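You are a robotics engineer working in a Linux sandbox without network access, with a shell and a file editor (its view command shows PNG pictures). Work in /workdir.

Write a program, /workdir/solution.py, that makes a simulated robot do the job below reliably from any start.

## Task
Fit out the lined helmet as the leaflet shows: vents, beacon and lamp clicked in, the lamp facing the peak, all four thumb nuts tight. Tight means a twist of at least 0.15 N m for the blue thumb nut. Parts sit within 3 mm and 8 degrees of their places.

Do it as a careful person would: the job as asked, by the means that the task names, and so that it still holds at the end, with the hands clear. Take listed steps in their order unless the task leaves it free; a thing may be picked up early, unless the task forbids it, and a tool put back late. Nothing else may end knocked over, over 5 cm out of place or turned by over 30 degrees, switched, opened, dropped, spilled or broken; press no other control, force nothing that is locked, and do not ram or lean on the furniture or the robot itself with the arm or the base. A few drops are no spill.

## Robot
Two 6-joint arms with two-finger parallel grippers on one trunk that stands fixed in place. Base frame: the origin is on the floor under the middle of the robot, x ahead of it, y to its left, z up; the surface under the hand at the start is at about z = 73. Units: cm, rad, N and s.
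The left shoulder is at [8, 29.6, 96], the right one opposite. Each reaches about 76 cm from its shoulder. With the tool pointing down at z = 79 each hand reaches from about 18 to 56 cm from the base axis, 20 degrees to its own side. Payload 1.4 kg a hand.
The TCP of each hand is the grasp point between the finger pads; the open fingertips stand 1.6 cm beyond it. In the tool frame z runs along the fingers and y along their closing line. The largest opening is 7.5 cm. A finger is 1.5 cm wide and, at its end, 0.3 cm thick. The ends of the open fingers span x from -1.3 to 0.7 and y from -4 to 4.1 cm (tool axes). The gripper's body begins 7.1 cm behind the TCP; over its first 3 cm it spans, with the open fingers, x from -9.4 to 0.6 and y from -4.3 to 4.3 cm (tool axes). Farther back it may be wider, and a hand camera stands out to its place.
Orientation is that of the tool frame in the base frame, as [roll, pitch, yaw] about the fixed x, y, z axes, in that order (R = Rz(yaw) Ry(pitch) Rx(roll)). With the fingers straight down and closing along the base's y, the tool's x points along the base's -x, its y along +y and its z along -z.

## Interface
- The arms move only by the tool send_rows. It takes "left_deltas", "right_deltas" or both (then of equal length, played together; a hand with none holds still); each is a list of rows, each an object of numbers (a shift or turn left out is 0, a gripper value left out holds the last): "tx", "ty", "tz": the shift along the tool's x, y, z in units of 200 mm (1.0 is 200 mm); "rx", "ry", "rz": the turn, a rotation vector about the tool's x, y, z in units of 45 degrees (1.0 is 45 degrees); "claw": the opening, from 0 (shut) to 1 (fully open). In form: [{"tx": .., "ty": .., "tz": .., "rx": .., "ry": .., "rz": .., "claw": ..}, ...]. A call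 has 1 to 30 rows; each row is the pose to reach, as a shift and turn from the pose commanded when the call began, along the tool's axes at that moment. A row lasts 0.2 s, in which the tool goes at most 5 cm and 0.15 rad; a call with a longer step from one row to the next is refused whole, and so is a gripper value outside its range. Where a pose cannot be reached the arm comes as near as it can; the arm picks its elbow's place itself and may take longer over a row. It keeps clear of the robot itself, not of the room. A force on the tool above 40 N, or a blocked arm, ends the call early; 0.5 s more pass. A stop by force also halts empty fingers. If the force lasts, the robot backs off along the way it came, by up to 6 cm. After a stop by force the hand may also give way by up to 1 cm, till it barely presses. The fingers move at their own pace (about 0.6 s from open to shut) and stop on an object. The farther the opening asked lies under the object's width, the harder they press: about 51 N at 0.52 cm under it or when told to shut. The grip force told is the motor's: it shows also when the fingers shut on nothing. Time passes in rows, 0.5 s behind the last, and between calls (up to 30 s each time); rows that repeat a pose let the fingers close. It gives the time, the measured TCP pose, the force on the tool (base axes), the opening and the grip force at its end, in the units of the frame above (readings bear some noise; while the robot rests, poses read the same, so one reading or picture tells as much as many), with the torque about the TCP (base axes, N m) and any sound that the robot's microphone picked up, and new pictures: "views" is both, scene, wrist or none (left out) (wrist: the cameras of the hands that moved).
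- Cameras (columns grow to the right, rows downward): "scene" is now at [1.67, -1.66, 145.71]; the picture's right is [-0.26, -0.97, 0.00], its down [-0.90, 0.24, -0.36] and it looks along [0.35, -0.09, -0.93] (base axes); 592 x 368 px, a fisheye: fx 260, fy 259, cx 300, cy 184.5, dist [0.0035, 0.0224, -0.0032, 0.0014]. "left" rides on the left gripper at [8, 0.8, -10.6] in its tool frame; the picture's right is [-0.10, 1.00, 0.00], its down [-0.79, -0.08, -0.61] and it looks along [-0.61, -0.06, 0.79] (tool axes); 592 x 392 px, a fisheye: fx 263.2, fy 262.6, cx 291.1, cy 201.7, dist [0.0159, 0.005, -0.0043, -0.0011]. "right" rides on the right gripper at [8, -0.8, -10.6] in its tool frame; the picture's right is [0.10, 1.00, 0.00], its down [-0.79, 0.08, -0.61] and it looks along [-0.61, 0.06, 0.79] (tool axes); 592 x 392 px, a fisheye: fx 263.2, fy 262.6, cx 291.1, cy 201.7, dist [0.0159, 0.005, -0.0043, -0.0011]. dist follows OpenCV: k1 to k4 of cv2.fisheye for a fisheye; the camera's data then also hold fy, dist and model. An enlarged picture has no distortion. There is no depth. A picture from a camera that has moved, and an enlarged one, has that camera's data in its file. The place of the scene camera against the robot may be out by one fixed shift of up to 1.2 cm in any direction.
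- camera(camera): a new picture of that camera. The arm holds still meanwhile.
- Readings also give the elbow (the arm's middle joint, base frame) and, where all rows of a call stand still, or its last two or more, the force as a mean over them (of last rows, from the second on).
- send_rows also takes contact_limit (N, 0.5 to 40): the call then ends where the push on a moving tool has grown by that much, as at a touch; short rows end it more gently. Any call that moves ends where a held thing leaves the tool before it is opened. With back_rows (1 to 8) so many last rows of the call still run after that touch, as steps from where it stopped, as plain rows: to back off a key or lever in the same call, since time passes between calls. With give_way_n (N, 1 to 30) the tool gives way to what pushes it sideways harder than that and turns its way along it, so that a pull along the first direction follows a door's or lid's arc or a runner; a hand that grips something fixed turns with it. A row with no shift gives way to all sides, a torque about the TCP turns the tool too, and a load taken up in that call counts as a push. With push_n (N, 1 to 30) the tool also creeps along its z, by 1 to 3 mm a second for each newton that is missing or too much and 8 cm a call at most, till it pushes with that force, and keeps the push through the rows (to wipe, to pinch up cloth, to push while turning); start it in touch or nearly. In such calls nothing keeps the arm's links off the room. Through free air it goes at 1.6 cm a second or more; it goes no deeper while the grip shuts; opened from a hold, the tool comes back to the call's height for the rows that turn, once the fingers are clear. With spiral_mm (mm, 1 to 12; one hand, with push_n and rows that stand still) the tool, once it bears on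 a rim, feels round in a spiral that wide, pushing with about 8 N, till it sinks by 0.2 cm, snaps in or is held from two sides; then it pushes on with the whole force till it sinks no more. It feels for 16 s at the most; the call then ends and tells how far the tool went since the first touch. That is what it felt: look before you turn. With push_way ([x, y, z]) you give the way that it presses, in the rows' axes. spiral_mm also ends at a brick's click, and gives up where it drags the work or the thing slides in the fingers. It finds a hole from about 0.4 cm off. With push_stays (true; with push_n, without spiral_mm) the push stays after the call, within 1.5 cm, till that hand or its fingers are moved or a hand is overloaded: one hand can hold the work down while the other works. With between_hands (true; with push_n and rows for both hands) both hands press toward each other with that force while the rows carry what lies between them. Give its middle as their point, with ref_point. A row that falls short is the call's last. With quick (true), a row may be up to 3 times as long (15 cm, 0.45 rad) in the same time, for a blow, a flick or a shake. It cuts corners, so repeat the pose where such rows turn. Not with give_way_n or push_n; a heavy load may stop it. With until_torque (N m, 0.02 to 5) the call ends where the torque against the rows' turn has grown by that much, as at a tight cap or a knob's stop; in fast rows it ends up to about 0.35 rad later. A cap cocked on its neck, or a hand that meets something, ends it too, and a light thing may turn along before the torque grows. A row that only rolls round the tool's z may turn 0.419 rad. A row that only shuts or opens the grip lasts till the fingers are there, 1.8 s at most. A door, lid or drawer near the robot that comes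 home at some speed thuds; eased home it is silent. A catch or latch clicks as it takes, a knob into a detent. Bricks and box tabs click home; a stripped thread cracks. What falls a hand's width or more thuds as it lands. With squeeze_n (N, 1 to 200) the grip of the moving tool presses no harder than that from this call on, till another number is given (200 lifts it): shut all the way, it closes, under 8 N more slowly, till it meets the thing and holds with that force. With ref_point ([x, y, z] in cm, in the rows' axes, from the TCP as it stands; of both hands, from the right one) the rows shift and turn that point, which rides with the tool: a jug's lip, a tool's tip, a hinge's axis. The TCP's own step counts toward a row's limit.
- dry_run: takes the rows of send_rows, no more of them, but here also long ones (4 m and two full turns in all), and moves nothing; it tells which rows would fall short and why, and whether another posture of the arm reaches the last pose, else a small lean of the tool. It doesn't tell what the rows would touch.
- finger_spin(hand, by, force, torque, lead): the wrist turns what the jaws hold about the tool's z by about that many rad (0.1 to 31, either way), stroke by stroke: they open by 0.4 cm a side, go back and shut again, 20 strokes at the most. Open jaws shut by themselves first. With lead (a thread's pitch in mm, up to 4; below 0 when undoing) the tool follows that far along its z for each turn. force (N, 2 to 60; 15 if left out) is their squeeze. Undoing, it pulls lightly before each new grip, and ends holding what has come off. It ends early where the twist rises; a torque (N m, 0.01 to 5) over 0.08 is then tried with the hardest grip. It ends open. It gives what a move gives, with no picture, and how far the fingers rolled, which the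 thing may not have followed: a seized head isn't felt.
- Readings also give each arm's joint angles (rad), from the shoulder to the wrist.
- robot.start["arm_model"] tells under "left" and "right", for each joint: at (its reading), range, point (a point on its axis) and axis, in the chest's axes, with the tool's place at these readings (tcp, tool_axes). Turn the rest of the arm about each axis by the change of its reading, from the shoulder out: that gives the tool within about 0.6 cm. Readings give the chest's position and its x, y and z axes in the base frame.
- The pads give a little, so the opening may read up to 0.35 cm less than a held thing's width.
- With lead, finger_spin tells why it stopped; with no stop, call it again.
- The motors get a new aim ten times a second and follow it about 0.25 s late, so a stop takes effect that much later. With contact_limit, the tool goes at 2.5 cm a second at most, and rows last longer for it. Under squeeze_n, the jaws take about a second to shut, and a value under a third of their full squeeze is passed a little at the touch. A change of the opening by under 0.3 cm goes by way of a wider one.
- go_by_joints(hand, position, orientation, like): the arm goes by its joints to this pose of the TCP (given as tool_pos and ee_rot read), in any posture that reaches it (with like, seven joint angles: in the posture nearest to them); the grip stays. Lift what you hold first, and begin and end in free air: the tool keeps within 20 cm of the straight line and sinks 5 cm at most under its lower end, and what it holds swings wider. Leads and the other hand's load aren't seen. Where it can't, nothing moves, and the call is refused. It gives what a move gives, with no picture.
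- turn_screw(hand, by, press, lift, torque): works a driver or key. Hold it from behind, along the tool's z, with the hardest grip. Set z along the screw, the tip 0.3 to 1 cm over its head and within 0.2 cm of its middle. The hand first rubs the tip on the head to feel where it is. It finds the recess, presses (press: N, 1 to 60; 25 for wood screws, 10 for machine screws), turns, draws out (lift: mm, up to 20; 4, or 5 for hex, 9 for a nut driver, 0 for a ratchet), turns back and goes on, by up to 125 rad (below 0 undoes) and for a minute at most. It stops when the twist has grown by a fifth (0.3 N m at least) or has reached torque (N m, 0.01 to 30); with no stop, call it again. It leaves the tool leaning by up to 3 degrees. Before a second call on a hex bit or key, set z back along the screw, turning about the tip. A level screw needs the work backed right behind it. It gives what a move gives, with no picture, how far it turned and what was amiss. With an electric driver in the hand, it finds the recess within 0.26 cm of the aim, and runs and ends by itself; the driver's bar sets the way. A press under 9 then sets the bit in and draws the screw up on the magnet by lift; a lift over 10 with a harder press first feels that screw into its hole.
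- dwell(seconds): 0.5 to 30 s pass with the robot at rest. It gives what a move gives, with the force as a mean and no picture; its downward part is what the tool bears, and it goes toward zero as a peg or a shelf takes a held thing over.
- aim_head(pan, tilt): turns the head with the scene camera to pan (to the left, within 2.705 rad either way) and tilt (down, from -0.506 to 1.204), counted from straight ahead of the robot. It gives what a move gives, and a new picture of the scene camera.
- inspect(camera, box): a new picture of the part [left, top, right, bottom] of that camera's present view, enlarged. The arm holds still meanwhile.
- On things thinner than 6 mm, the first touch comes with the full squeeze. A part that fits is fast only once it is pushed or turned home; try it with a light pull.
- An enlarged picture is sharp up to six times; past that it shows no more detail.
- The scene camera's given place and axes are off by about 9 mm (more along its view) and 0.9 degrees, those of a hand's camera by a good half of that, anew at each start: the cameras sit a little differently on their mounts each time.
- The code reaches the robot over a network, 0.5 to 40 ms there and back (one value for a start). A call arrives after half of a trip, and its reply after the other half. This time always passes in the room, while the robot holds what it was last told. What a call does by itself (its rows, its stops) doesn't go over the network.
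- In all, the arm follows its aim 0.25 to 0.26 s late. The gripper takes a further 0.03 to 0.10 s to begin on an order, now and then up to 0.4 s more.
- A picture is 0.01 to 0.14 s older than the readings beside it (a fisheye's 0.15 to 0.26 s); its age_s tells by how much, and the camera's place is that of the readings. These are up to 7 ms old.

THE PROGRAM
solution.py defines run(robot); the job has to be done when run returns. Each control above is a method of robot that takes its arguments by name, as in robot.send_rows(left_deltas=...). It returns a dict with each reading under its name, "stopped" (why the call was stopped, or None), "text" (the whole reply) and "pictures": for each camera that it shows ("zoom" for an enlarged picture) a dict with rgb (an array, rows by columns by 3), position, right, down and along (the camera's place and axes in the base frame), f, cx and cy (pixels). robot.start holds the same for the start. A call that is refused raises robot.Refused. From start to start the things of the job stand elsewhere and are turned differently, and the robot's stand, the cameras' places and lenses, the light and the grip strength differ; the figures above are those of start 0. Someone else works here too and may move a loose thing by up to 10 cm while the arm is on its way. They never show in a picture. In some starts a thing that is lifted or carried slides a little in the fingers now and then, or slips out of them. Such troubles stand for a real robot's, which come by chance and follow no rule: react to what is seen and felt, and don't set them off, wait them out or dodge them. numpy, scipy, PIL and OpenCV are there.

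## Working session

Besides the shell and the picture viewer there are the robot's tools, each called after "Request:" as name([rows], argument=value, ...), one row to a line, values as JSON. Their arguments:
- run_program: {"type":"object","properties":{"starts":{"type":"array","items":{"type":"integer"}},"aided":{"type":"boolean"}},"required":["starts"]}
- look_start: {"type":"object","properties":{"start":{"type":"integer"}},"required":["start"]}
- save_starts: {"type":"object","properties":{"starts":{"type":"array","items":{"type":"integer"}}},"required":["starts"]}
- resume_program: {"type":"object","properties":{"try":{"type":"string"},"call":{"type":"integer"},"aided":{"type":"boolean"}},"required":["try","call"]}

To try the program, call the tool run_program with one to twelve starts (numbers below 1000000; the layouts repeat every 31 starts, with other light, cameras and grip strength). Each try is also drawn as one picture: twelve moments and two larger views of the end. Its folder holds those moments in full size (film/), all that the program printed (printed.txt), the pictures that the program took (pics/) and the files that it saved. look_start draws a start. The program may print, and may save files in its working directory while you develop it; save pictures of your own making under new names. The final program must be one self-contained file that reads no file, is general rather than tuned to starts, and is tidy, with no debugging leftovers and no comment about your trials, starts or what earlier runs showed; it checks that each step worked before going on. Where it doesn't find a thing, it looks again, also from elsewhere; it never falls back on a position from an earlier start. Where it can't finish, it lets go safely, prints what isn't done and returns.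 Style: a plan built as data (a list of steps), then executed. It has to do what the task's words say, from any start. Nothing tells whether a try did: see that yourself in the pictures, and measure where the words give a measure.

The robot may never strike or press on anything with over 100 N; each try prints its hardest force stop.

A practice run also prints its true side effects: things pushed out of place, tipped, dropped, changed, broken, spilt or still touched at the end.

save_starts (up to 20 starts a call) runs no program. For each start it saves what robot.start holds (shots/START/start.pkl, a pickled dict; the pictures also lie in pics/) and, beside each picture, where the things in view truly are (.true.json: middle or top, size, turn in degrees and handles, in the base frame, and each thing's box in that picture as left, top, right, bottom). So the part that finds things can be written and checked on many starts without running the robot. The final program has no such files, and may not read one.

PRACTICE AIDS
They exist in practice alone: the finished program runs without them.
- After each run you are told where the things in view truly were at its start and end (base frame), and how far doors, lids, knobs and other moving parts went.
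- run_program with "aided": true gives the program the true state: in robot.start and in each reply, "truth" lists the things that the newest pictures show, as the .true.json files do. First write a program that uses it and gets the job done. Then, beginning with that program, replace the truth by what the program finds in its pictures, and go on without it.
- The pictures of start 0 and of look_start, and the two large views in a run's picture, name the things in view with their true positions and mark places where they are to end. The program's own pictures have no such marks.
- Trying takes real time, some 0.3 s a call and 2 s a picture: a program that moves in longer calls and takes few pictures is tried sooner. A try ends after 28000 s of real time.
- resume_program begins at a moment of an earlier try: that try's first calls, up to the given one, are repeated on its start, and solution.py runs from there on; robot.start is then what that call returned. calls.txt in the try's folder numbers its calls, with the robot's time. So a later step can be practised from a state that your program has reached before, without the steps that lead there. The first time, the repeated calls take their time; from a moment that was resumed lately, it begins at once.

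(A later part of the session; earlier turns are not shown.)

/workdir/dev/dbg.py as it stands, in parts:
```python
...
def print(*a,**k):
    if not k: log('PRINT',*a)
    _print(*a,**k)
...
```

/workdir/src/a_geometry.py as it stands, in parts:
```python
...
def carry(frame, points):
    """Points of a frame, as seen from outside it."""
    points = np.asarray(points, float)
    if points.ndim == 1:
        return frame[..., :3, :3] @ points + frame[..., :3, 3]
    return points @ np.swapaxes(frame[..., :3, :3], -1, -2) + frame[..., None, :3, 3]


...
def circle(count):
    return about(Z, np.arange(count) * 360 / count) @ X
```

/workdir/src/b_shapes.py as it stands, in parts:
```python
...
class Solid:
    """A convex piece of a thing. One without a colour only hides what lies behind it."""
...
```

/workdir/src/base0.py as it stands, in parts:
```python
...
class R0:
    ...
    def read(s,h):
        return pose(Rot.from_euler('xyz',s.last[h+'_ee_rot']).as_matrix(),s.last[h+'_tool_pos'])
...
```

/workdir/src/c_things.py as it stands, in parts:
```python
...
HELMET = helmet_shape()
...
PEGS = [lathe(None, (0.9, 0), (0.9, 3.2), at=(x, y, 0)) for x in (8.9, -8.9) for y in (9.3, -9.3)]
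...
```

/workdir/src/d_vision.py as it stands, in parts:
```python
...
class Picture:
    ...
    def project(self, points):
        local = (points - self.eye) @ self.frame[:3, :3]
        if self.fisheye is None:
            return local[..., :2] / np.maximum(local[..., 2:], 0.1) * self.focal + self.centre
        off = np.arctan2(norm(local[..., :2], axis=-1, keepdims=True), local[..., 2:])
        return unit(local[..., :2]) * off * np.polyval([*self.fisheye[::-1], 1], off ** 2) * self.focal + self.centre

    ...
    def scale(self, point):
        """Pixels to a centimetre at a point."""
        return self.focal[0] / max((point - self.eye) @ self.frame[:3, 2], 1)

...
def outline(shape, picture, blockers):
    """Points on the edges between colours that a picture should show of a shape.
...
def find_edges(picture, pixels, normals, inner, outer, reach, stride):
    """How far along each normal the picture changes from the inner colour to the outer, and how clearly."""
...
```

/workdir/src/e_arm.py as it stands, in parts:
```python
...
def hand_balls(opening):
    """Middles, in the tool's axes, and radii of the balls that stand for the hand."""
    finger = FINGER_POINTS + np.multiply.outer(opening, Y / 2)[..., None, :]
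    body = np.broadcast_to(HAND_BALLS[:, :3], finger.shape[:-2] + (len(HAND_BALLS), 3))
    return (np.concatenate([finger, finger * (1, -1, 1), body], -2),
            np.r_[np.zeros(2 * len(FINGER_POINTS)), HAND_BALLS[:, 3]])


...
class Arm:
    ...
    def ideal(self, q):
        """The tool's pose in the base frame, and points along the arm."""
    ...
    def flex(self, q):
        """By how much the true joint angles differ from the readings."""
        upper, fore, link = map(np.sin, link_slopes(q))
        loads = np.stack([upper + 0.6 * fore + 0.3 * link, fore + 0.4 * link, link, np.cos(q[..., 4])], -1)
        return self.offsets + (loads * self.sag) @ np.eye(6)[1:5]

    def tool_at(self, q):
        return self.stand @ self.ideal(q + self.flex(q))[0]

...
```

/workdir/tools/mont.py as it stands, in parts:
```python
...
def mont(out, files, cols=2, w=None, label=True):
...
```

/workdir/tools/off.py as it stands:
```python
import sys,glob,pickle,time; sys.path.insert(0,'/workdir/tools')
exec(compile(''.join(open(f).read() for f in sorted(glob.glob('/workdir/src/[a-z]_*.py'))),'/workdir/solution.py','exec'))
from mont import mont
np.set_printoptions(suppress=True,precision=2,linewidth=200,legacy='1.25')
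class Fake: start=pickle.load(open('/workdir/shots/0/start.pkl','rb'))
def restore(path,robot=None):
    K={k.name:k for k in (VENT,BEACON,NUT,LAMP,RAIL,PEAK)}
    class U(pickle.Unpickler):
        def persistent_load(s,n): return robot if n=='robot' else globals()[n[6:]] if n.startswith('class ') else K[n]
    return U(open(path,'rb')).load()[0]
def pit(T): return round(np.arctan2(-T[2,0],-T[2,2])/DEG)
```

Request:
run_program(starts=[31,34,35,36,37,39,40,41,43,44,45,33], aided=true)

```text
start 31: the program ran to its end; ended at 206 s after 131 calls; force stops 0; side effects: none; picture: runs/020_start31/film.png
truly, at the start (base frame, cm): lamp rail middle [43.0, -31.8, 74.4], turned -87.0 degrees; helmet peak middle [47.5, -18.2, 75.7], turned -90.0 degrees; vent plug middle [26.5, 42.0, 75.1], turned -21.0 degrees; vent plug middle [40.8, 49.9, 73.9], turned 13.0 degrees; vent plug middle [44.6, 28.3, 75.1], turned 101.0 degrees; vent plug middle [52.8, 48.2, 73.9], turned -101.0 degrees; red beacon middle [57.3, 17.6, 74.7], turned 63.0 degrees; blue thumb nut middle [24.5, -33.0, 73.7], turned -163.0 degrees; blue thumb nut middle [47.3, -10.7, 74.9], turned -177.0 degrees; blue thumb nut middle [23.2, 6.5, 73.7], turned -170.0 degrees; blue thumb nut middle [51.0, -7.0, 74.9], turned -106.0 degrees; helmet lamp middle [21.3, 25.1, 74.9], turned -119.0 degrees; lined helmet middle [42.5, 10.0, 81.9], turned -90.0 degrees; helmet leaflet middle [71.0, -13.4, 86.3], turned -87.0 degrees; helmet kit board middle [40.0, 8.0, 74.4], turned -90.0 degrees
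truly, at the end (base frame, cm): lamp rail middle [43.0, -31.8, 74.4], turned -87.0 degrees; helmet peak middle [47.5, -18.2, 75.7], turned -90.0 degrees; vent plug middle [26.5, 42.0, 75.1], turned -21.0 degrees; vent plug middle [40.8, 49.9, 73.9], turned 13.0 degrees; vent plug middle [44.6, 28.3, 75.1], turned 101.0 degrees; vent plug middle [52.8, 48.2, 73.9], turned -101.0 degrees; red beacon middle [57.3, 17.6, 74.7], turned 63.0 degrees; blue thumb nut middle [24.5, -33.0, 73.7], turned -163.0 degrees; blue thumb nut middle [47.3, -10.7, 74.9], turned -177.0 degrees; blue thumb nut middle [23.2, 6.5, 73.7], turned -170.0 degrees; blue thumb nut middle [51.0, -7.0, 74.9], turned -106.0 degrees; helmet lamp middle [21.3, 25.1, 74.9], turned -119.0 degrees; lined helmet middle [42.5, 10.0, 81.9], turned -90.0 degrees; helmet kit board middle [40.0, 8.0, 74.4], turned -90.0 degrees

start 34: the program ran to its end; ended at 219 s after 144 calls; force stops 0; side effects: none; picture: runs/020_start34/film.png
truly, at the start (base frame, cm): lamp rail middle [33.4, -15.1, 74.6], turned 94.0 degrees; helmet peak middle [52.5, -28.2, 75.7], turned -90.0 degrees; vent plug middle [34.1, 26.7, 75.1], turned -142.0 degrees; vent plug middle [26.6, 3.7, 73.9], turned 11.0 degrees; vent plug middle [37.2, 20.7, 75.3], turned -51.0 degrees; red beacon middle [35.7, 37.5, 74.7], turned 142.0 degrees; blue thumb nut middle [28.1, -2.4, 73.7], turned 131.0 degrees; blue thumb nut middle [26.6, -33.2, 73.7], turned -111.0 degrees; blue thumb nut middle [43.6, -41.2, 74.1], turned -18.0 degrees; helmet lamp middle [30.0, 21.5, 76.1], turned -171.0 degrees; lined helmet middle [47.5, 0.0, 81.9], turned -90.0 degrees; helmet kit board middle [45.0, -2.0, 74.4], turned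 -90.0 degrees
truly, at the end (base frame, cm): lamp rail middle [33.4, -15.1, 74.6], turned 94.0 degrees; helmet peak middle [52.5, -28.2, 75.7], turned -90.0 degrees; vent plug middle [62.2, 31.0, 73.9], turned -70.0 degrees; vent plug middle [34.1, 26.7, 75.1], turned -142.0 degrees; vent plug middle [26.6, 3.7, 73.9], turned 11.0 degrees; vent plug middle [37.2, 20.7, 75.3], turned -51.0 degrees; red beacon middle [35.7, 37.5, 74.7], turned 142.0 degrees; blue thumb nut middle [28.1, -2.4, 73.7], turned 131.0 degrees; blue thumb nut middle [26.6, -33.2, 73.7], turned -111.0 degrees; blue thumb nut middle [43.6, -41.2, 74.1], turned -18.0 degrees; helmet lamp middle [30.0, 21.5, 76.1], turned -171.0 degrees

start 35: the program ran to its end; ended at 204 s after 141 calls; force stops 0; side effects: none; picture: runs/020_start35/film.png
truly, at the start (base frame, cm): lamp rail middle [28.5, -14.4, 74.3], turned 71.0 degrees; helmet peak middle [39.3, -19.7, 75.7], turned -6.0 degrees; vent plug middle [46.1, 42.6, 73.9], turned -53.0 degrees; vent plug middle [32.4, 11.3, 75.1], turned -5.0 degrees; vent plug middle [38.8, 40.7, 75.1], turned -163.0 degrees; vent plug middle [30.7, 29.0, 75.1], turned -91.0 degrees; red beacon middle [40.6, 21.5, 75.9], turned -7.0 degrees; blue thumb nut middle [45.7, -33.7, 74.9], turned -89.0 degrees; blue thumb nut middle [41.5, -36.3, 73.7], turned -28.0 degrees; blue thumb nut middle [34.1, -5.7, 74.9], turned 8.0 degrees; blue thumb nut middle [33.1, -40.2, 73.7], turned -175.0 degrees; helmet lamp middle [32.8, 21.2, 76.1], turned -46.0 degrees; lined helmet middle [47.5, 5.0, 81.9], turned -90.0 degrees; helmet kit board middle [45.0, 3.0, 74.4], turned -90.0 degrees
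truly, at the end (base frame, cm): lamp rail middle [28.5, -14.4, 74.3], turned 71.0 degrees; helmet peak middle [39.3, -19.7, 75.7], turned -6.0 degrees; vent plug middle [46.1, 42.6, 73.9], turned -53.0 degrees; vent plug middle [32.4, 11.3, 75.1], turned -5.0 degrees; vent plug middle [38.8, 40.7, 75.1], turned -163.0 degrees; vent plug middle [30.7, 29.0, 75.1], turned -91.0 degrees; red beacon middle [40.6, 21.5, 75.9], turned -7.0 degrees; blue thumb nut middle [45.7, -33.7, 74.9], turned -89.0 degrees; blue thumb nut middle [41.5, -36.3, 73.7], turned -28.0 degrees; blue thumb nut middle [34.1, -5.7, 74.9], turned 8.0 degrees; blue thumb nut middle [33.1, -40.2, 73.7], turned -175.0 degrees; helmet lamp middle [32.8, 21.2, 76.1], turned -46.0 degrees

start 36: the program ran to its end; ended at 192 s after 136 calls; force stops 0; side effects: none; picture: runs/020_start36/film.png
truly, at the start (base frame, cm): lamp rail middle [38.8, -38.0, 73.4], turned -12.0 degrees; helmet peak middle [52.5, -18.2, 75.7], turned -90.0 degrees; vent plug middle [44.2, 37.5, 75.1], turned 101.0 degrees; vent plug middle [30.3, 30.1, 75.1], turned 113.0 degrees; vent plug middle [43.9, 27.3, 75.1], turned 106.0 degrees; vent plug middle [26.6, 15.0, 73.9], turned 167.0 degrees; red beacon middle [33.3, 22.3, 75.9], turned 47.0 degrees; blue thumb nut middle [32.5, -25.7, 74.9], turned -97.0 degrees; blue thumb nut middle [46.1, -7.7, 74.9], turned 81.0 degrees; blue thumb nut middle [27.9, -21.4, 73.7], turned 81.0 degrees; blue thumb nut middle [52.8, -8.2, 74.9], turned -52.0 degrees; helmet lamp middle [60.0, 45.2, 76.1], turned 23.0 degrees; lined helmet middle [47.5, 10.0, 81.9], turned -90.0 degrees; helmet kit board middle [45.0, 8.0, 74.4], turned -90.0 degrees
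truly, at the end (base frame, cm): lamp rail middle [38.8, -38.0, 73.4], turned -12.0 degrees; helmet peak middle [47.9, -22.0, 75.7], turned -94.0 degrees; vent plug middle [44.2, 37.5, 75.1], turned 101.0 degrees; vent plug middle [30.3, 30.1, 75.1], turned 112.0 degrees; vent plug middle [43.9, 27.3, 75.1], turned 106.0 degrees; vent plug middle [26.6, 15.0, 73.9], turned 167.0 degrees; red beacon middle [33.3, 22.3, 75.9], turned 47.0 degrees; blue thumb nut middle [32.5, -25.7, 74.9], turned -97.0 degrees; blue thumb nut middle [46.1, -7.7, 74.9], turned 81.0 degrees; blue thumb nut middle [27.9, -21.4, 73.7], turned 81.0 degrees; blue thumb nut middle [52.8, -8.2, 74.9], turned -52.0 degrees; helmet lamp middle [60.0, 45.2, 76.1], turned 23.0 degrees; lined helmet middle [47.5, 10.0, 81.9], turned -90.0 degrees

start 37: the program ran to its end; ended at 240 s after 153 calls; force stops 0; side effects: none; picture: runs/020_start37/film.png
truly, at the start (base frame, cm): lamp rail middle [44.4, -31.2, 74.6], turned -121.0 degrees; helmet peak middle [30.4, -50.3, 74.5], turned 52.0 degrees; vent plug middle [39.2, 26.3, 75.3], turned 69.0 degrees; vent plug middle [53.0, 30.9, 75.1], turned 132.0 degrees; vent plug middle [31.5, 25.6, 75.3], turned -129.0 degrees; vent plug middle [25.2, -5.6, 75.1], turned -59.0 degrees; red beacon middle [58.5, 17.4, 74.7], turned -113.0 degrees; blue thumb nut middle [41.7, -40.2, 74.9], turned -7.0 degrees; blue thumb nut middle [30.1, -27.0, 74.9], turned 113.0 degrees; blue thumb nut middle [36.9, -28.1, 74.9], turned -86.0 degrees; blue thumb nut middle [23.9, -22.2, 74.0], turned -128.0 degrees; helmet lamp middle [29.9, 33.6, 74.9], turned -57.0 degrees; lined helmet middle [42.5, -5.0, 81.9], turned -90.0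 degrees; helmet kit board middle [40.0, -7.0, 74.4], turned -90.0 degrees
truly, at the end (base frame, cm): lamp rail middle [44.4, -31.2, 74.6], turned -121.0 degrees; helmet peak middle [30.4, -50.3, 74.5], turned 52.0 degrees; vent plug middle [39.2, 26.3, 75.3], turned 69.0 degrees; vent plug middle [53.0, 30.9, 75.1], turned 132.0 degrees; vent plug middle [31.5, 25.6, 75.3], turned -129.0 degrees; vent plug middle [25.2, -5.6, 75.1], turned -59.0 degrees; red beacon middle [58.5, 17.4, 74.7], turned -113.0 degrees; blue thumb nut middle [41.7, -40.2, 74.9], turned -7.0 degrees; blue thumb nut middle [30.1, -27.0, 74.9], turned 113.0 degrees; blue thumb nut middle [36.9, -28.1, 74.9], turned -86.0 degrees; blue thumb nut middle [23.9, -22.2, 74.0], turned -128.0 degrees; helmet lamp middle [29.9, 33.6, 74.9], turned -57.0 degrees; lined helmet middle [42.5, -5.0, 81.9], turned -90.0 degrees

start 39: the program ran to its end; ended at 244 s after 154 calls; force stops 0; side effects: none; picture: runs/020_start39/film.png
truly, at the start (base frame, cm): lamp rail middle [45.7, -44.3, 74.6], turned 31.0 degrees; helmet peak middle [47.5, -33.2, 75.7], turned -90.0 degrees; vent plug middle [30.6, 24.0, 75.1], turned -66.0 degrees; vent plug middle [26.9, 5.1, 75.1], turned 71.0 degrees; vent plug middle [44.9, 30.0, 75.1], turned 39.0 degrees; vent plug middle [58.4, 26.6, 73.9], turned 107.0 degrees; red beacon middle [31.4, 13.9, 75.9], turned -85.0 degrees; blue thumb nut middle [27.5, -11.9, 74.9], turned -179.0 degrees; blue thumb nut middle [24.9, -47.1, 74.1], turned 176.0 degrees; blue thumb nut middle [30.9, -51.1, 73.7], turned -45.0 degrees; blue thumb nut middle [28.9, -46.5, 74.1], turned -3.0 degrees; helmet lamp middle [44.0, 11.8, 76.1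], turned -171.0 degrees; lined helmet middle [42.5, -5.0, 81.9], turned -90.0 degrees; helmet kit board middle [40.0, -7.0, 74.4], turned -90.0 degrees
truly, at the end (base frame, cm): lamp rail middle [45.7, -44.3, 74.6], turned 31.0 degrees; helmet peak middle [47.5, -33.2, 75.7], turned -90.0 degrees; vent plug middle [30.6, 24.0, 75.1], turned -66.0 degrees; vent plug middle [26.9, 5.1, 75.1], turned 71.0 degrees; vent plug middle [44.9, 30.0, 75.1], turned 39.0 degrees; vent plug middle [58.4, 26.6, 73.9], turned 107.0 degrees; red beacon middle [31.4, 13.9, 75.9], turned -85.0 degrees; blue thumb nut middle [27.5, -11.9, 74.9], turned -179.0 degrees; blue thumb nut middle [24.9, -47.1, 74.1], turned 176.0 degrees; blue thumb nut middle [25.0, -58.7, 73.7], turned -28.0 degrees; blue thumb nut middle [28.9, -46.5, 74.1], turned -3.0 degrees; helmet lamp middle [44.0, 11.8, 76.1], turned -171.0 degrees; lined helmet middle [42.5, -5.0, 81.9], turned -90.0 degrees

start 40: the program ran to its end; ended at 201 s after 143 calls; force stops 0; side effects: none; picture: runs/020_start40/film.png
truly, at the start (base frame, cm): lamp rail middle [54.4, -35.4, 74.6], turned 32.0 degrees; helmet peak middle [55.0, -21.0, 75.7], turned -46.0 degrees; vent plug middle [45.4, 25.7, 75.3], turned -5.0 degrees; vent plug middle [35.6, 29.5, 75.1], turned -120.0 degrees; vent plug middle [44.3, 40.7, 75.1], turned 23.0 degrees; red beacon middle [73.2, 38.5, 74.4], turned -93.0 degrees; blue thumb nut middle [38.0, -7.0, 74.9], turned -74.0 degrees; blue thumb nut middle [33.0, -33.3, 73.7], turned 84.0 degrees; blue thumb nut middle [46.0, -32.6, 74.9], turned 155.0 degrees; blue thumb nut middle [36.4, -37.4, 73.7], turned -164.0 degrees; helmet lamp middle [32.5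, 16.6, 74.9], turned -15.0 degrees; lined helmet middle [52.5, 5.0, 81.9], turned -90.0 degrees; helmet kit board middle [50.0, 3.0, 74.4], turned -90.0 degrees
truly, at the end (base frame, cm): lamp rail middle [54.4, -35.4, 74.6], turned 32.0 degrees; helmet peak middle [55.0, -21.0, 75.7], turned -46.0 degrees; vent plug middle [45.4, 25.7, 75.3], turned -5.0 degrees; vent plug middle [35.6, 29.5, 75.1], turned -120.0 degrees; vent plug middle [44.3, 40.7, 75.1], turned 23.0 degrees; red beacon middle [73.2, 38.5, 74.4], turned -93.0 degrees; blue thumb nut middle [38.0, -7.0, 74.9], turned -74.0 degrees; blue thumb nut middle [33.0, -33.3, 73.7], turned 84.0 degrees; blue thumb nut middle [46.0, -32.6, 74.9], turned 155.0 degrees; blue thumb nut middle [36.4, -37.4, 73.7], turned -164.0 degrees; helmet lamp middle [32.5, 16.6, 74.9], turned -15.0 degrees

start 41: the program ran to its end; ended at 223 s after 155 calls; force stops 0; side effects: none; picture: runs/020_start41/film.png
truly, at the start (base frame, cm): lamp rail middle [22.2, -13.0, 73.4], turned 88.0 degrees; helmet peak middle [46.6, -31.8, 75.7], turned 157.0 degrees; vent plug middle [44.5, 32.8, 73.9], turned 58.0 degrees; vent plug middle [54.9, 28.9, 75.1], turned 133.0 degrees; vent plug middle [28.3, 8.0, 75.1], turned 70.0 degrees; vent plug middle [29.1, 26.8, 75.1], turned 77.0 degrees; red beacon middle [30.4, 34.5, 74.4], turned -7.0 degrees; blue thumb nut middle [25.2, -46.3, 73.7], turned -102.0 degrees; blue thumb nut middle [46.4, -43.2, 74.9], turned -25.0 degrees; blue thumb nut middle [32.1, -46.4, 73.7], turned 85.0 degrees; blue thumb nut middle [34.7, -24.7, 74.9], turned -174.0 degrees; helmet lamp middle [51.5, 13.8, 76.1], turned -12.0 degrees; lined helmet middle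 [42.5, -5.0, 81.9], turned -90.0 degrees; helmet kit board middle [40.0, -7.0, 74.4], turned -90.0 degrees
truly, at the end (base frame, cm): lamp rail middle [22.2, -13.0, 73.4], turned 88.0 degrees; helmet peak middle [43.1, -25.3, 75.7], turned 153.0 degrees; vent plug middle [44.5, 32.8, 73.9], turned 58.0 degrees; vent plug middle [54.9, 28.9, 75.1], turned 133.0 degrees; vent plug middle [28.3, 8.0, 75.1], turned 70.0 degrees; vent plug middle [29.1, 26.8, 75.1], turned 77.0 degrees; red beacon middle [30.4, 34.5, 74.4], turned -7.0 degrees; blue thumb nut middle [25.2, -46.3, 73.7], turned -102.0 degrees; blue thumb nut middle [46.4, -43.2, 74.9], turned -25.0 degrees; blue thumb nut middle [32.1, -46.4, 73.7], turned 85.0 degrees; blue thumb nut middle [34.7, -24.7, 74.9], turned -174.0 degrees; helmet lamp middle [51.5, 13.8, 76.1], turned -12.0 degrees; lined helmet middle [42.5, -5.0, 81.9], turned -90.0 degrees

start 43: the program ran to its end; ended at 387 s after 228 calls; force stops 0; side effects: none; picture: runs/020_start43/film.png
truly, at the start (base frame, cm): lamp rail middle [32.0, -39.0, 74.6], turned -90.0 degrees; helmet peak middle [42.9, -37.1, 75.7], turned -167.0 degrees; vent plug middle [52.1, 20.7, 73.9], turned 177.0 degrees; vent plug middle [51.4, -15.9, 73.9], turned 4.0 degrees; vent plug middle [21.1, 10.0, 75.1], turned 95.0 degrees; vent plug middle [52.0, 0.6, 73.9], turned -28.0 degrees; red beacon middle [65.8, 14.2, 74.7], turned -33.0 degrees; blue thumb nut middle [17.7, -41.7, 73.7], turned 100.0 degrees; blue thumb nut middle [36.0, -49.1, 74.9], turned -87.0 degrees; blue thumb nut middle [19.4, -53.2, 73.7], turned 156.0 degrees; blue thumb nut middle [21.1, -26.8, 74.9], turned 13.0 degrees; helmet lamp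 middle [20.4, 15.1, 76.1], turned -69.0 degrees; lined helmet middle [37.5, -10.0, 81.9], turned -90.0 degrees; helmet kit board middle [35.0, -12.0, 74.4], turned -90.0 degrees
truly, at the end (base frame, cm): lamp rail middle [32.0, -39.0, 74.6], turned -90.0 degrees; helmet peak middle [42.9, -37.1, 75.7], turned -167.0 degrees; vent plug middle [52.1, 20.7, 73.9], turned 177.0 degrees; vent plug middle [21.1, 10.0, 75.1], turned 95.0 degrees; vent plug middle [52.0, 0.6, 73.9], turned -28.0 degrees; red beacon middle [65.8, 14.2, 74.7], turned -37.0 degrees; blue thumb nut middle [17.7, -41.7, 73.7], turned 100.0 degrees; blue thumb nut middle [36.0, -49.1, 74.9], turned -87.0 degrees; blue thumb nut middle [19.4, -53.2, 73.7], turned 156.0 degrees; blue thumb nut middle [21.1, -26.8, 74.9], turned 13.0 degrees; helmet lamp middle [20.4, 15.1, 76.1], turned -69.0 degrees; lined helmet middle [37.5, -10.0, 81.9], turned -90.0 degrees; helmet kit board middle [35.0, -12.0, 74.4], turned -90.0 degrees

start 44: the program ran to its end; ended at 385 s after 229 calls; force stops 0; side effects: none; picture: runs/020_start44/film.png
truly, at the start (base frame, cm): lamp rail middle [25.7, -29.4, 74.6], turned 42.0 degrees; helmet peak middle [43.5, -10.4, 75.7], turned -93.0 degrees; vent plug middle [24.2, 34.0, 75.1], turned 102.0 degrees; vent plug middle [22.3, 38.8, 75.1], turned 167.0 degrees; vent plug middle [45.2, 27.6, 75.1], turned 94.0 degrees; vent plug middle [36.6, 30.1, 75.1], turned 88.0 degrees; red beacon middle [21.3, 45.2, 75.9], turned 167.0 degrees; blue thumb nut middle [17.2, 3.4, 73.7], turned -92.0 degrees; blue thumb nut middle [16.7, -28.4, 73.7], turned -92.0 degrees; blue thumb nut middle [21.2, -17.5, 74.9], turned -178.0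 degrees; blue thumb nut middle [36.6, -32.2, 73.7], turned -54.0 degrees; helmet lamp middle [53.0, 42.3, 74.9], turned -86.0 degrees; lined helmet middle [37.5, 10.0, 81.9], turned -90.0 degrees; helmet kit board middle [35.0, 8.0, 74.4], turned -90.0 degrees; helmet leaflet middle [72.7, -16.2, 86.3], turned -106.0 degrees
truly, at the end (base frame, cm): lamp rail middle [25.7, -29.4, 74.6], turned 42.0 degrees; helmet peak middle [43.5, -10.4, 75.7], turned -93.0 degrees; vent plug middle [24.2, 34.0, 75.1], turned 102.0 degrees; vent plug middle [22.3, 38.8, 75.1], turned 167.0 degrees; vent plug middle [45.2, 27.6, 75.1], turned 94.0 degrees; vent plug middle [36.6, 30.1, 75.1], turned 88.0 degrees; red beacon middle [21.3, 45.2, 75.9], turned 167.0 degrees; blue thumb nut middle [17.2, 3.4, 73.7], turned -92.0 degrees; blue thumb nut middle [16.7, -28.4, 73.7], turned -92.0 degrees; blue thumb nut middle [21.2, -17.5, 74.9], turned -178.0 degrees; blue thumb nut middle [36.6, -32.2, 73.7], turned -54.0 degrees; helmet lamp middle [53.0, 42.3, 74.9], turned -86.0 degrees; lined helmet middle [37.5, 10.0, 81.9], turned -90.0 degrees; helmet kit board middle [35.0, 8.0, 74.4], turned -90.0 degrees

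start 45: the program ran to its end; ended at 206 s after 159 calls; force stops 0; side effects: none; picture: runs/020_start45/film.png
truly, at the start (base frame, cm): lamp rail middle [38.7, -44.1, 74.3], turned 112.0 degrees; helmet peak middle [62.5, -38.2, 75.7], turned -90.0 degrees; vent plug middle [69.4, 20.4, 75.1], turned 171.0 degrees; vent plug middle [55.0, 13.3, 75.5], turned -91.0 degrees; vent plug middle [50.4, 8.4, 75.1], turned 27.0 degrees; red beacon middle [53.8, 24.6, 75.9], turned -132.0 degrees; blue thumb nut middle [46.5, -39.1, 74.9], turned -8.0 degrees; blue thumb nut middle [48.5, -47.6, 74.9], turned 108.0 degrees; blue thumb nut middle [42.2, -23.5, 74.9], turned 110.0 degrees; blue thumb nut middle [60.9, -46.5, 74.9], turned -152.0 degrees; helmet lamp middle [36.5, -7.1, 74.7], turned -87.0 degrees; lined helmet middle [57.5, -10.0, 81.9], turned -90.0 degrees; helmet kit board middle [55.0, -12.0, 74.4], turned -90.0 degrees
truly, at the end (base frame, cm): lamp rail middle [38.7, -44.1, 74.3], turned 112.0 degrees; helmet peak middle [62.5, -38.2, 75.7], turned -90.0 degrees; vent plug middle [69.4, 20.4, 75.1], turned 171.0 degrees; vent plug middle [55.0, 13.3, 75.5], turned -91.0 degrees; vent plug middle [50.4, 8.4, 75.1], turned 27.0 degrees; red beacon middle [53.8, 24.6, 75.9], turned -132.0 degrees; blue thumb nut middle [46.5, -39.1, 74.9], turned -8.0 degrees; blue thumb nut middle [48.5, -47.6, 74.9], turned 108.0 degrees; blue thumb nut middle [42.2, -23.5, 74.9], turned 110.0 degrees; blue thumb nut middle [60.9, -46.5, 74.9], turned -152.0 degrees; helmet lamp middle [36.5, -7.1, 74.7], turned -87.0 degrees

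start 33: the program ran to its end; ended at 187 s after 134 calls; force stops 0; side effects: none; picture: runs/020_start33/film.png
truly, at the start (base frame, cm): lamp rail middle [37.6, -44.9, 74.6], turned -116.0 degrees; helmet peak middle [49.8, -38.1, 75.7], turned -178.0 degrees; vent plug middle [54.7, 32.7, 73.9], turned 73.0 degrees; vent plug middle [64.4, 16.9, 73.9], turned -62.0 degrees; vent plug middle [63.8, 28.8, 73.9], turned 148.0 degrees; red beacon middle [34.4, 20.6, 75.6], turned 91.0 degrees; blue thumb nut middle [26.4, -36.7, 73.7], turned 54.0 degrees; blue thumb nut middle [63.0, -12.7, 73.7], turned 126.0 degrees; blue thumb nut middle [31.6, -24.6, 74.9], turned -90.0 degrees; blue thumb nut middle [31.4, -15.7, 74.9], turned 13.0 degrees; helmet lamp middle [31.6, 7.1, 76.1], turned 8.0 degrees; lined helmet middle [47.5, -5.0, 81.9], turned -90.0 degrees; helmet kit board middle [45.0, -7.0, 74.4], turned -90.0 degrees
truly, at the end (base frame, cm): lamp rail middle [37.6, -44.9, 74.6], turned -116.0 degrees; helmet peak middle [49.8, -38.1, 75.7], turned -178.0 degrees; vent plug middle [54.7, 32.7, 73.9], turned 73.0 degrees; vent plug middle [64.4, 16.9, 73.9], turned -62.0 degrees; vent plug middle [63.8, 28.8, 73.9], turned 148.0 degrees; red beacon middle [34.4, 20.6, 75.6], turned 91.0 degrees; blue thumb nut middle [26.4, -36.7, 73.7], turned 54.0 degrees; blue thumb nut middle [63.0, -12.7, 73.7], turned 126.0 degrees; blue thumb nut middle [31.6, -24.6, 74.9], turned -90.0 degrees; blue thumb nut middle [31.4, -15.7, 74.9], turned 13.0 degrees; helmet lamp middle [31.6, 7.1, 76.1], turned 8.0 degrees; lined helmet middle [47.5, -5.0, 81.9], turned -90.0 degrees
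```

```bash
cd /workdir && cat > tools/carve.py <<'E'
exec(open('/workdir/tools/off.py').read())
for run in ('020_start43','020_start44'):
    b,H,V=restore(f'runs/{run}/shapes.pkl'); arm=b.arms[0]; F=[]
    for i,(p,q,w) in enumerate(H):
        im=p.rgb.copy(); T=arm.tool_at(q); P,r=hand_balls(w); P=carry(T,P)
        L=carry(arm.stand,arm.ideal(q+arm.flex(q))[1])
        for x,rr,c in [*zip(P,r,[(0,255,0)]*999),*zip(L,[4.8]*9,[(255,0,0)]*9)]:
            cv2.circle(im,tuple(int(v) for v in p.project(x)),max(1,int(rr*p.scale(x))),c,1,cv2.LINE_AA)
        cv2.imwrite(f'/tmp/h{i:02d}.jpg',im[:,:,::-1]); F.append(f'/tmp/h{i:02d}.jpg')
    print(im.shape,w); mont(f'/tmp/{run}.png',4,400,F[::2][:12])
E
sed -n 1,12p tools/mont.py; python3 tools/carve.py
```

```text
#!/usr/bin/env python3
import sys
from PIL import Image, ImageDraw
def mont(out, files, cols=2, w=None, label=True):
    ims=[Image.open(f).convert('RGB') if isinstance(f,str) else Image.fromarray(f) for f in files]
    if w: ims=[i.resize((w,int(i.height*w/i.width)),Image.LANCZOS) for i in ims]
    W=max(i.width for i in ims); rows=[ims[k:k+cols] for k in range(0,len(ims),cols)]
    H=sum(max(i.height for i in r) for r in rows)
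    o=Image.new('RGB',(W*cols,H)); y=0; n=0
    d=ImageDraw.Draw(o)
    for r in rows:
        for k,i in enumerate(r):
(592, 592, 3) 0.0Traceback (most recent call last):
  File "/workdir/tools/carve.py", line 10, in <module>
    print(im.shape,w); mont(f'/tmp/{run}.png',4,400,F[::2][:12])
                       ~~~~^^^^^^^^^^^^^^^^^^^^^^^^^^^^^^^^^^^^^
  File "/workdir/tools/mont.py", line 5, in mont
    ims=[Image.open(f).convert('RGB') if isinstance(f,str) else Image.fromarray(f) for f in files]
                                                                                            ^^^^^
TypeError: 'int' object is not iterable
```

```bash
cd /workdir && sed -i "s/mont(f'\/tmp\/{run}.png',4,400,F\[::2\]\[:12\])/mont(f'\/tmp\/{run}.png',F[::2][:12],4,400)/" tools/carve.py && python3 tools/carve.py
```

```text
(592, 592, 3) 0.0
(592, 592, 3) 3.36
```

View /tmp/020_start43.png

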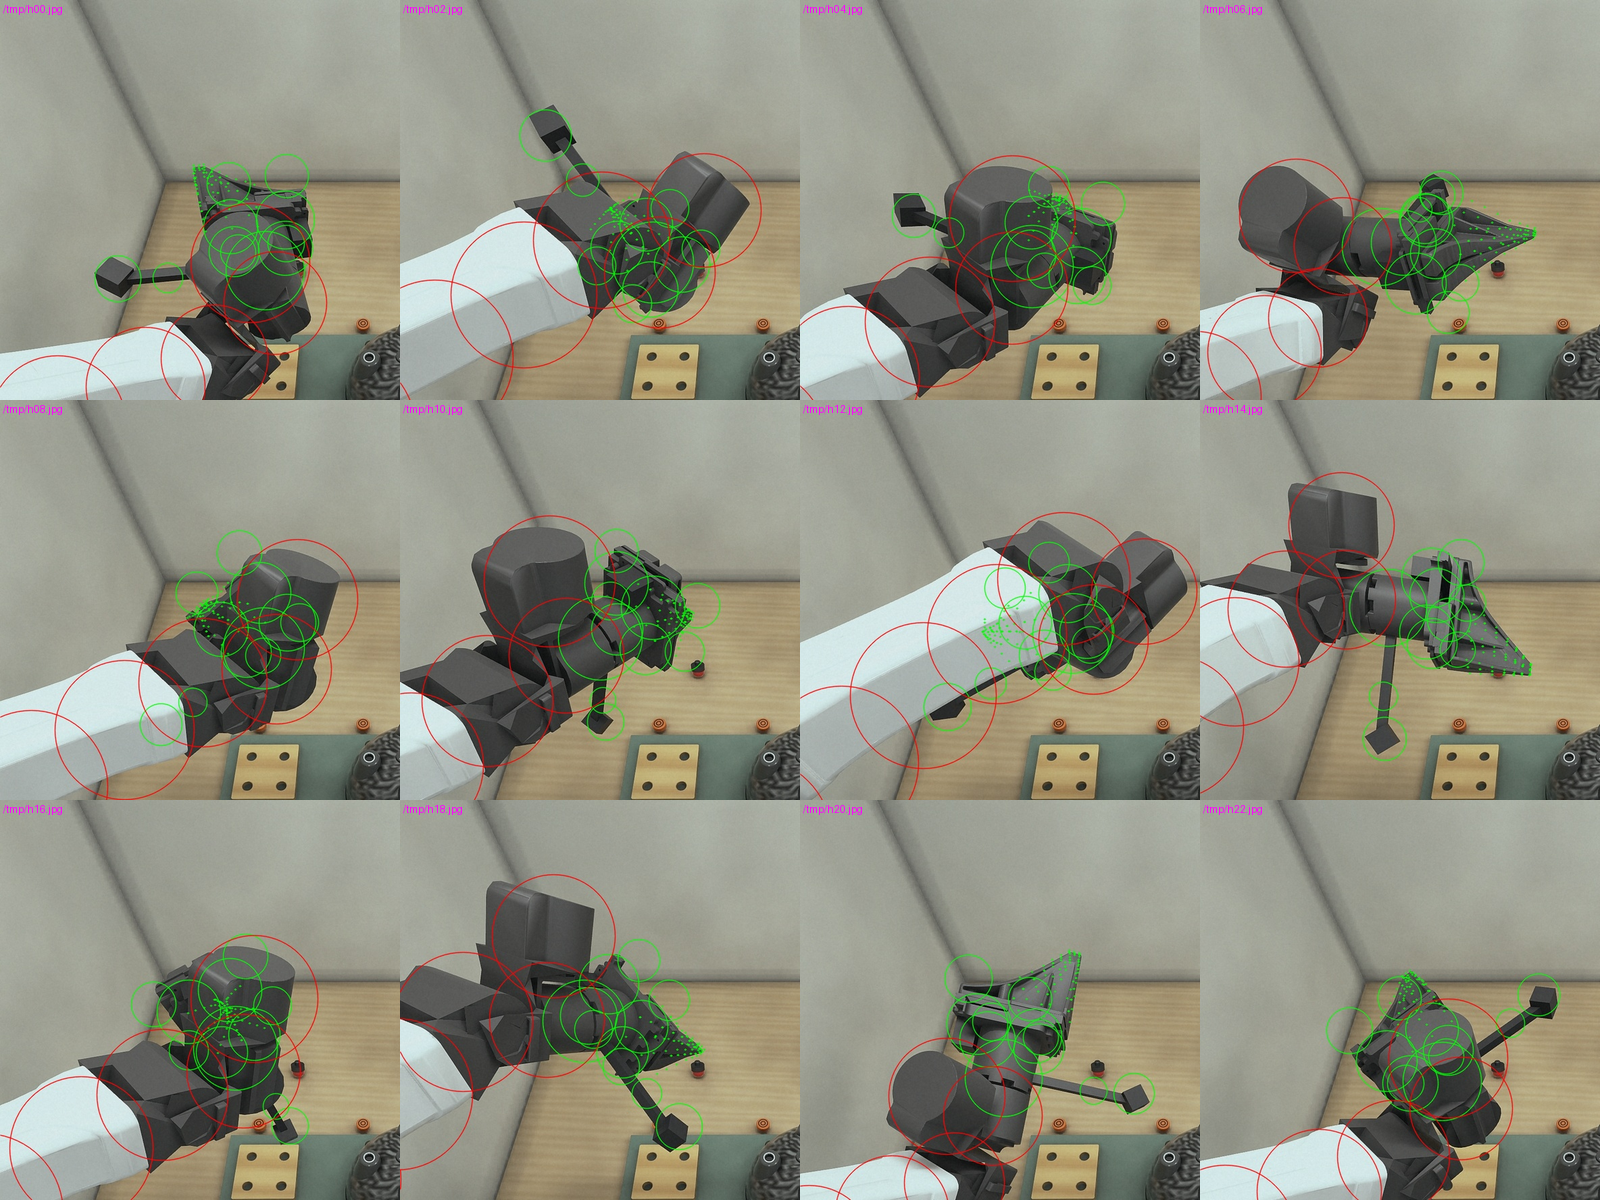

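```bash
cd /workdir && cat > tools/carve.py <<'E'
exec(open('/workdir/tools/off.py').read())
def mask(p):
    g=cv2.GaussianBlur(p.rgb,(0,0),.7).astype(int); return ((g.max(2)<125)&(np.ptp(g,axis=2)<14))|((g[...,2]>g[...,0]+1)&(g[...,2]>120))
rows=[]
for run in ('020_start43','020_start44'):
    b,H,V=restore(f'runs/{run}/shapes.pkl'); arm=b.arms[0]
    xs,ys,zs=np.arange(-11,12,.25),np.arange(-8,8,.25),np.arange(-22,3,.25)
    G=np.stack(np.meshgrid(xs,ys,zs,indexing='ij'),-1).reshape(-1,3).astype(np.float32); miss=np.zeros(len(G),int)
    for p,q,w in H:
        a=np.flatnonzero(miss<3); u=np.clip(p.project(carry(arm.tool_at(q),G[a])).round().astype(int),0,591); miss[a]+=~mask(p)[u[:,1],u[:,0]]
    O=(miss<2).reshape(len(xs),len(ys),len(zs)); print(run,w)
    for z in (1,0,-1,-2,-3,-4,-4.5,-5,-5.5,-6,-6.5,-7,-7.5,-8,-8.5,-9,-10,-11,-12,-13,-14,-15):
        s=O[:,:,np.abs(zs-z).argmin()].copy(); s[xs>2.5]=0; i,j=np.nonzero(s)
        if len(i): print(z,'x',xs[i.min()],xs[i.max()],'y',ys[j.min()],ys[j.max()],end=' | ')
    i,j,k=np.nonzero(O[xs>6.9]); print('\ncam',xs[xs>6.9][i.max()],ys[j.min()],ys[j.max()],zs[k.min()],zs[k.max()])
    for ax in (1,0,2):
        d=O.sum(ax); im=cv2.resize(np.where(d>0,200-2*d,255).clip(0,255).astype(np.uint8),None,fx=4,fy=4,interpolation=0); im=cv2.cvtColor(im,cv2.COLOR_GRAY2RGB); im[::16,:,0]//=2; im[:,::16,0]//=2; rows.append(im)
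    F=[]
    for p in V:
        im=p.rgb.copy()
        for s in HELMET+PEGS: cv2.polylines(im,[cv2.convexHull(p.project(s.points).astype(np.int32))],True,(0,255,0),1,cv2.LINE_AA)
        F.append(im)
    mont(f'/tmp/{run}.png',F,4,400)
mont('/tmp/m.png',rows,3)
E
python3 tools/carve.py
```

```text
020_start43 0.0
1 x -0.75 0.5 y -0.25 0.25 | 0 x -1.75 0.5 y -0.5 0.5 | -1 x -3.0 0.5 y -0.75 1.0 | -2 x -4.25 0.5 y -1.25 1.5 | -3 x -5.75 0.5 y -1.75 2.0 | -4 x -6.75 0.5 y -2.25 2.5 | -4.5 x -8.5 0.75 y -2.5 2.75 | -5 x -9.0 0.75 y -2.75 3.0 | -5.5 x -9.25 0.75 y -3.0 3.25 | -6 x -9.5 0.5 y -3.25 3.5 | -6.5 x -9.5 0.5 y -3.5 3.75 | -7 x -9.5 0.5 y -4.0 4.0 | -7.5 x -9.5 0.5 y -4.25 4.25 | -8 x -9.5 0.5 y -4.0 4.25 | -8.5 x -9.5 0.0 y -3.75 3.75 | -9 x -9.5 -0.5 y -3.5 3.25 | -10 x -9.25 -1.5 y -3.0 3.25 | -11 x -8.5 -1.75 y -3.0 3.0 | -12 x -7.25 2.5 y -3.0 3.0 | -13 x -7.75 -1.25 y -2.75 3.0 | -14 x -7.25 -1.75 y -2.75 3.0 | -15 x -7.5 -1.75 y -3.0 4.25 | 
cam 10.0 -0.25 2.0 -13.25 -10.75
020_start44 3.36
-5 x -7.5 -7.5 y -1.5 -1.5 | -7.5 x -7.75 -7.25 y -4.25 -3.5 | -8 x -7.75 -1.0 y -4.25 4.0 | -8.5 x -9.0 -8.75 y -1.0 -0.25 | -10 x -8.25 -7.25 y 0.75 2.25 | -11 x -6.75 -2.5 y 0.0 1.75 | -12 x -7.0 -2.25 y -2.5 2.0 | -13 x -7.0 -2.25 y -2.5 2.0 | -14 x -7.25 -2.5 y -2.5 2.5 | -15 x -7.0 -2.0 y -2.5 2.75 | Traceback (most recent call last):
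  File "/workdir/tools/carve.py", line 15, in <module>
    i,j,k=np.nonzero(O[xs>6.9]); print('\ncam',xs[xs>6.9][i.max()],ys[j.min()],ys[j.max()],zs[k.min()],zs[k.max()])
                                                          ~~~~~^^
    return umr_maximum(a, axis, None, out, keepdims, initial, where)
ValueError: zero-size array to reduction operation maximum which has no identity
```

View /tmp/m.png

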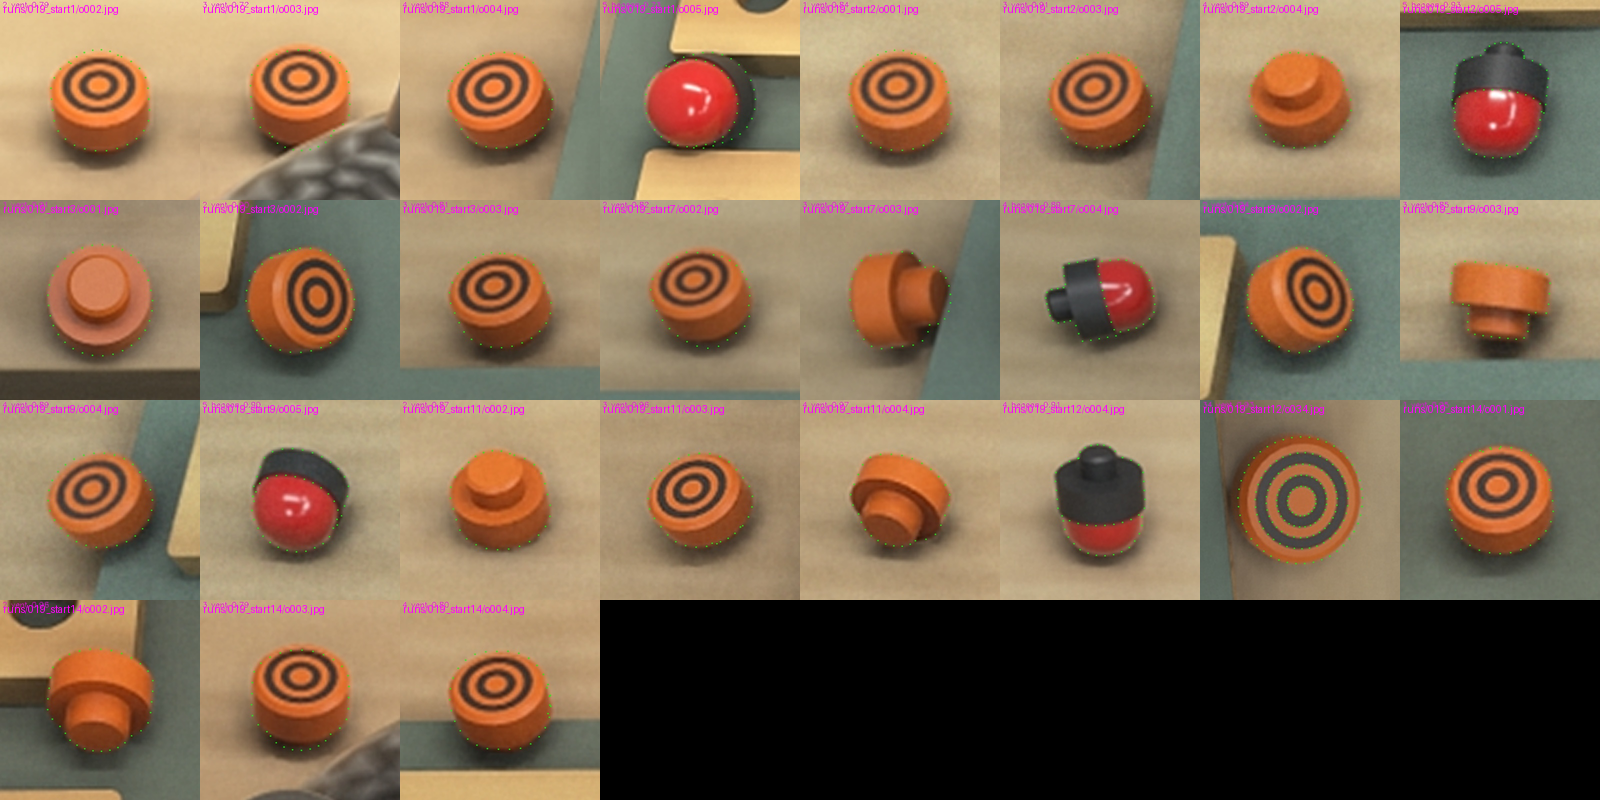

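View /tmp/020_start43.png

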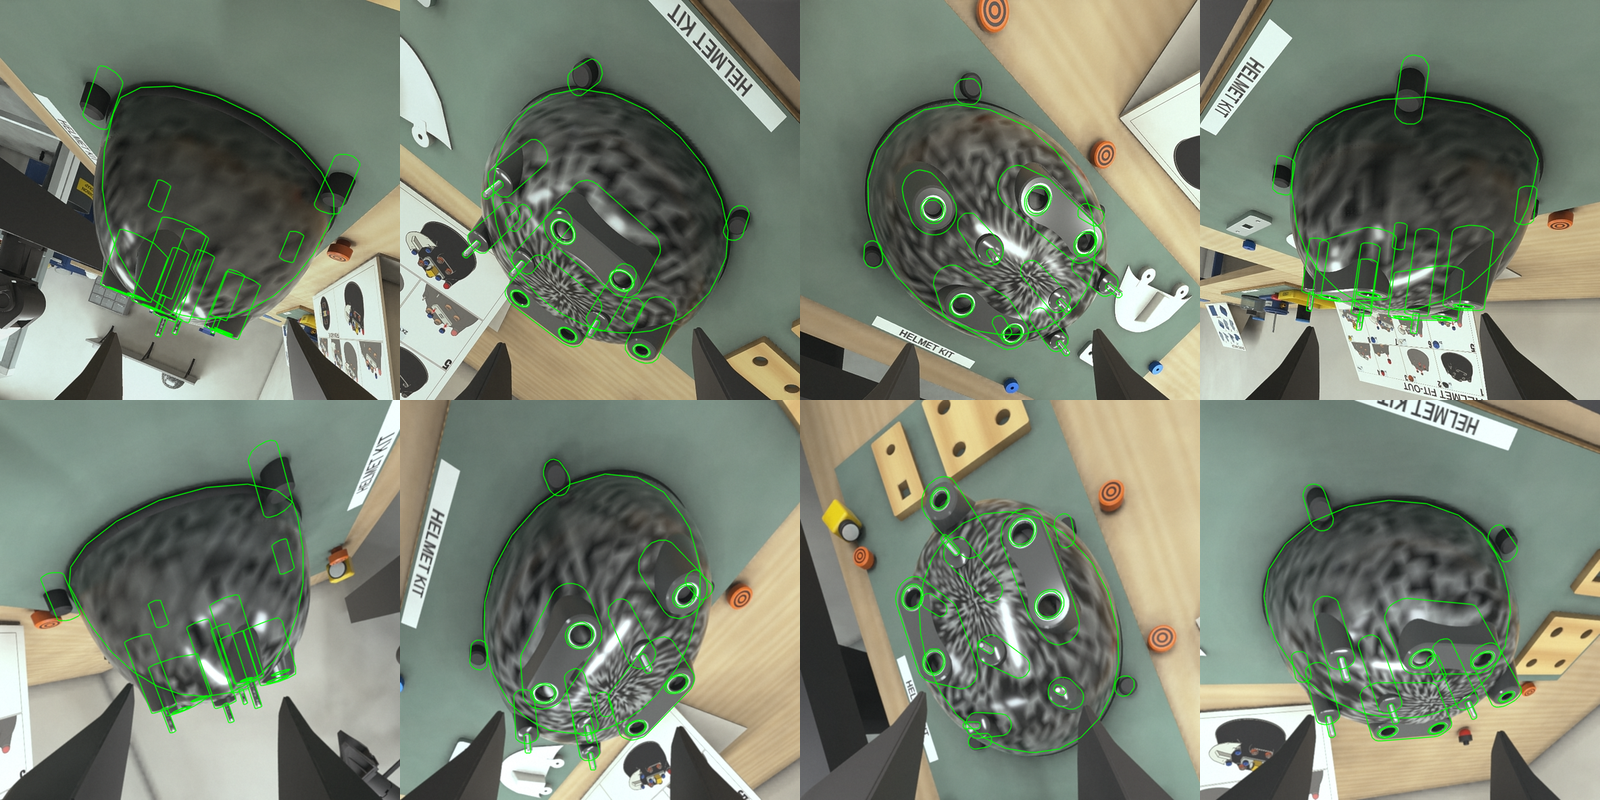

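```bash
cd /workdir && cat > tools/carve.py <<'E'
exec(open('/workdir/tools/off.py').read())
rows=[]; PV=[]
for run in ('020_start43','020_start44'):
    b,H,V=restore(f'runs/{run}/shapes.pkl'); arm=b.arms[0]; PV+=V
    bg=np.percentile([p.rgb.max(2) for p,_,_ in H],90,axis=0); wall=np.median(bg[:150])
    def mask(p):
        g=cv2.GaussianBlur(p.rgb,(0,0),.7).astype(int); return (g.max(2)<.74*wall)|(g[...,2]>1.05*wall)
    xs,ys,zs=np.arange(-11,3,.125),np.arange(-7,7,.125),np.array([0,-2,-4,-5,-6,-7,-8,-9,-10.5])
    G=np.stack(np.meshgrid(xs,ys,zs,indexing='ij'),-1).reshape(-1,3); miss=np.zeros(len(G),int)
    for p,q,w in H:
        u=np.clip(p.project(carry(arm.tool_at(q),G)).round().astype(int),0,591); miss+=~mask(p)[u[:,1],u[:,0]]
    O=miss.reshape(len(xs),len(ys),len(zs))
    for k,z in enumerate(zs):
        im=cv2.cvtColor(cv2.resize((O[...,k]*45).clip(0,255).astype(np.uint8),(168,168),interpolation=0),cv2.COLOR_GRAY2RGB); im[::12,:,1]=128; im[:,::12,1]=128; im[132]=im[:,84]=(255,0,0); cv2.putText(im,str(z),(2,160),0,.5,(0,0,255)); rows.append(im)
mont('/tmp/m.png',rows,9,label=False)
def dome(v):
    a,b,h,e,z0=v; return Solid('dark',np.concatenate([circle(48)*(a,b,0)*np.cos(up)**e+Z*(z0+(h-z0)*np.sin(up)**e) for up in np.linspace(0,1.5,20)]+[circle(48)*(a,b,0)+1.2*Z]))
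v=np.array([10.9,13.6,14.2,1,1.5])
for it in range(4):
    O=[]
    for p in PV:
        P,n,i,o=outline([dome(v)]+HELMET[1:4],p,PEGS); u=p.project(P); s=p.scale(P.mean(0)); g,w=find_edges(p,u,n,i,o,.6*s,.7); O.append(((u+n*g[:,None])[w>.9],n[w>.9],s))
    def res(v):
        D=dome(v).points; return np.concatenate([((u*n).sum(1)-(p.project(D)@n.T).max(0))/s for p,(u,n,s) in zip(PV,O)])
    r=least_squares(res,v,loss='cauchy',f_scale=.1,diff_step=1e-3); v=r.x; print(v,np.percentile(r.fun,[10,50,90]))
E
python3 tools/carve.py
```

```text
[11.01 13.74 14.03  0.96  1.13] [-0.35 -0.01  0.28]
[11.02 13.74 13.97  0.93  1.12] [-0.36 -0.01  0.25]
[11.01 13.75 13.97  0.91  1.12] [-0.37 -0.01  0.23]
[11.01 13.74 14.04  0.9   1.11] [-0.35 -0.01  0.24]
```

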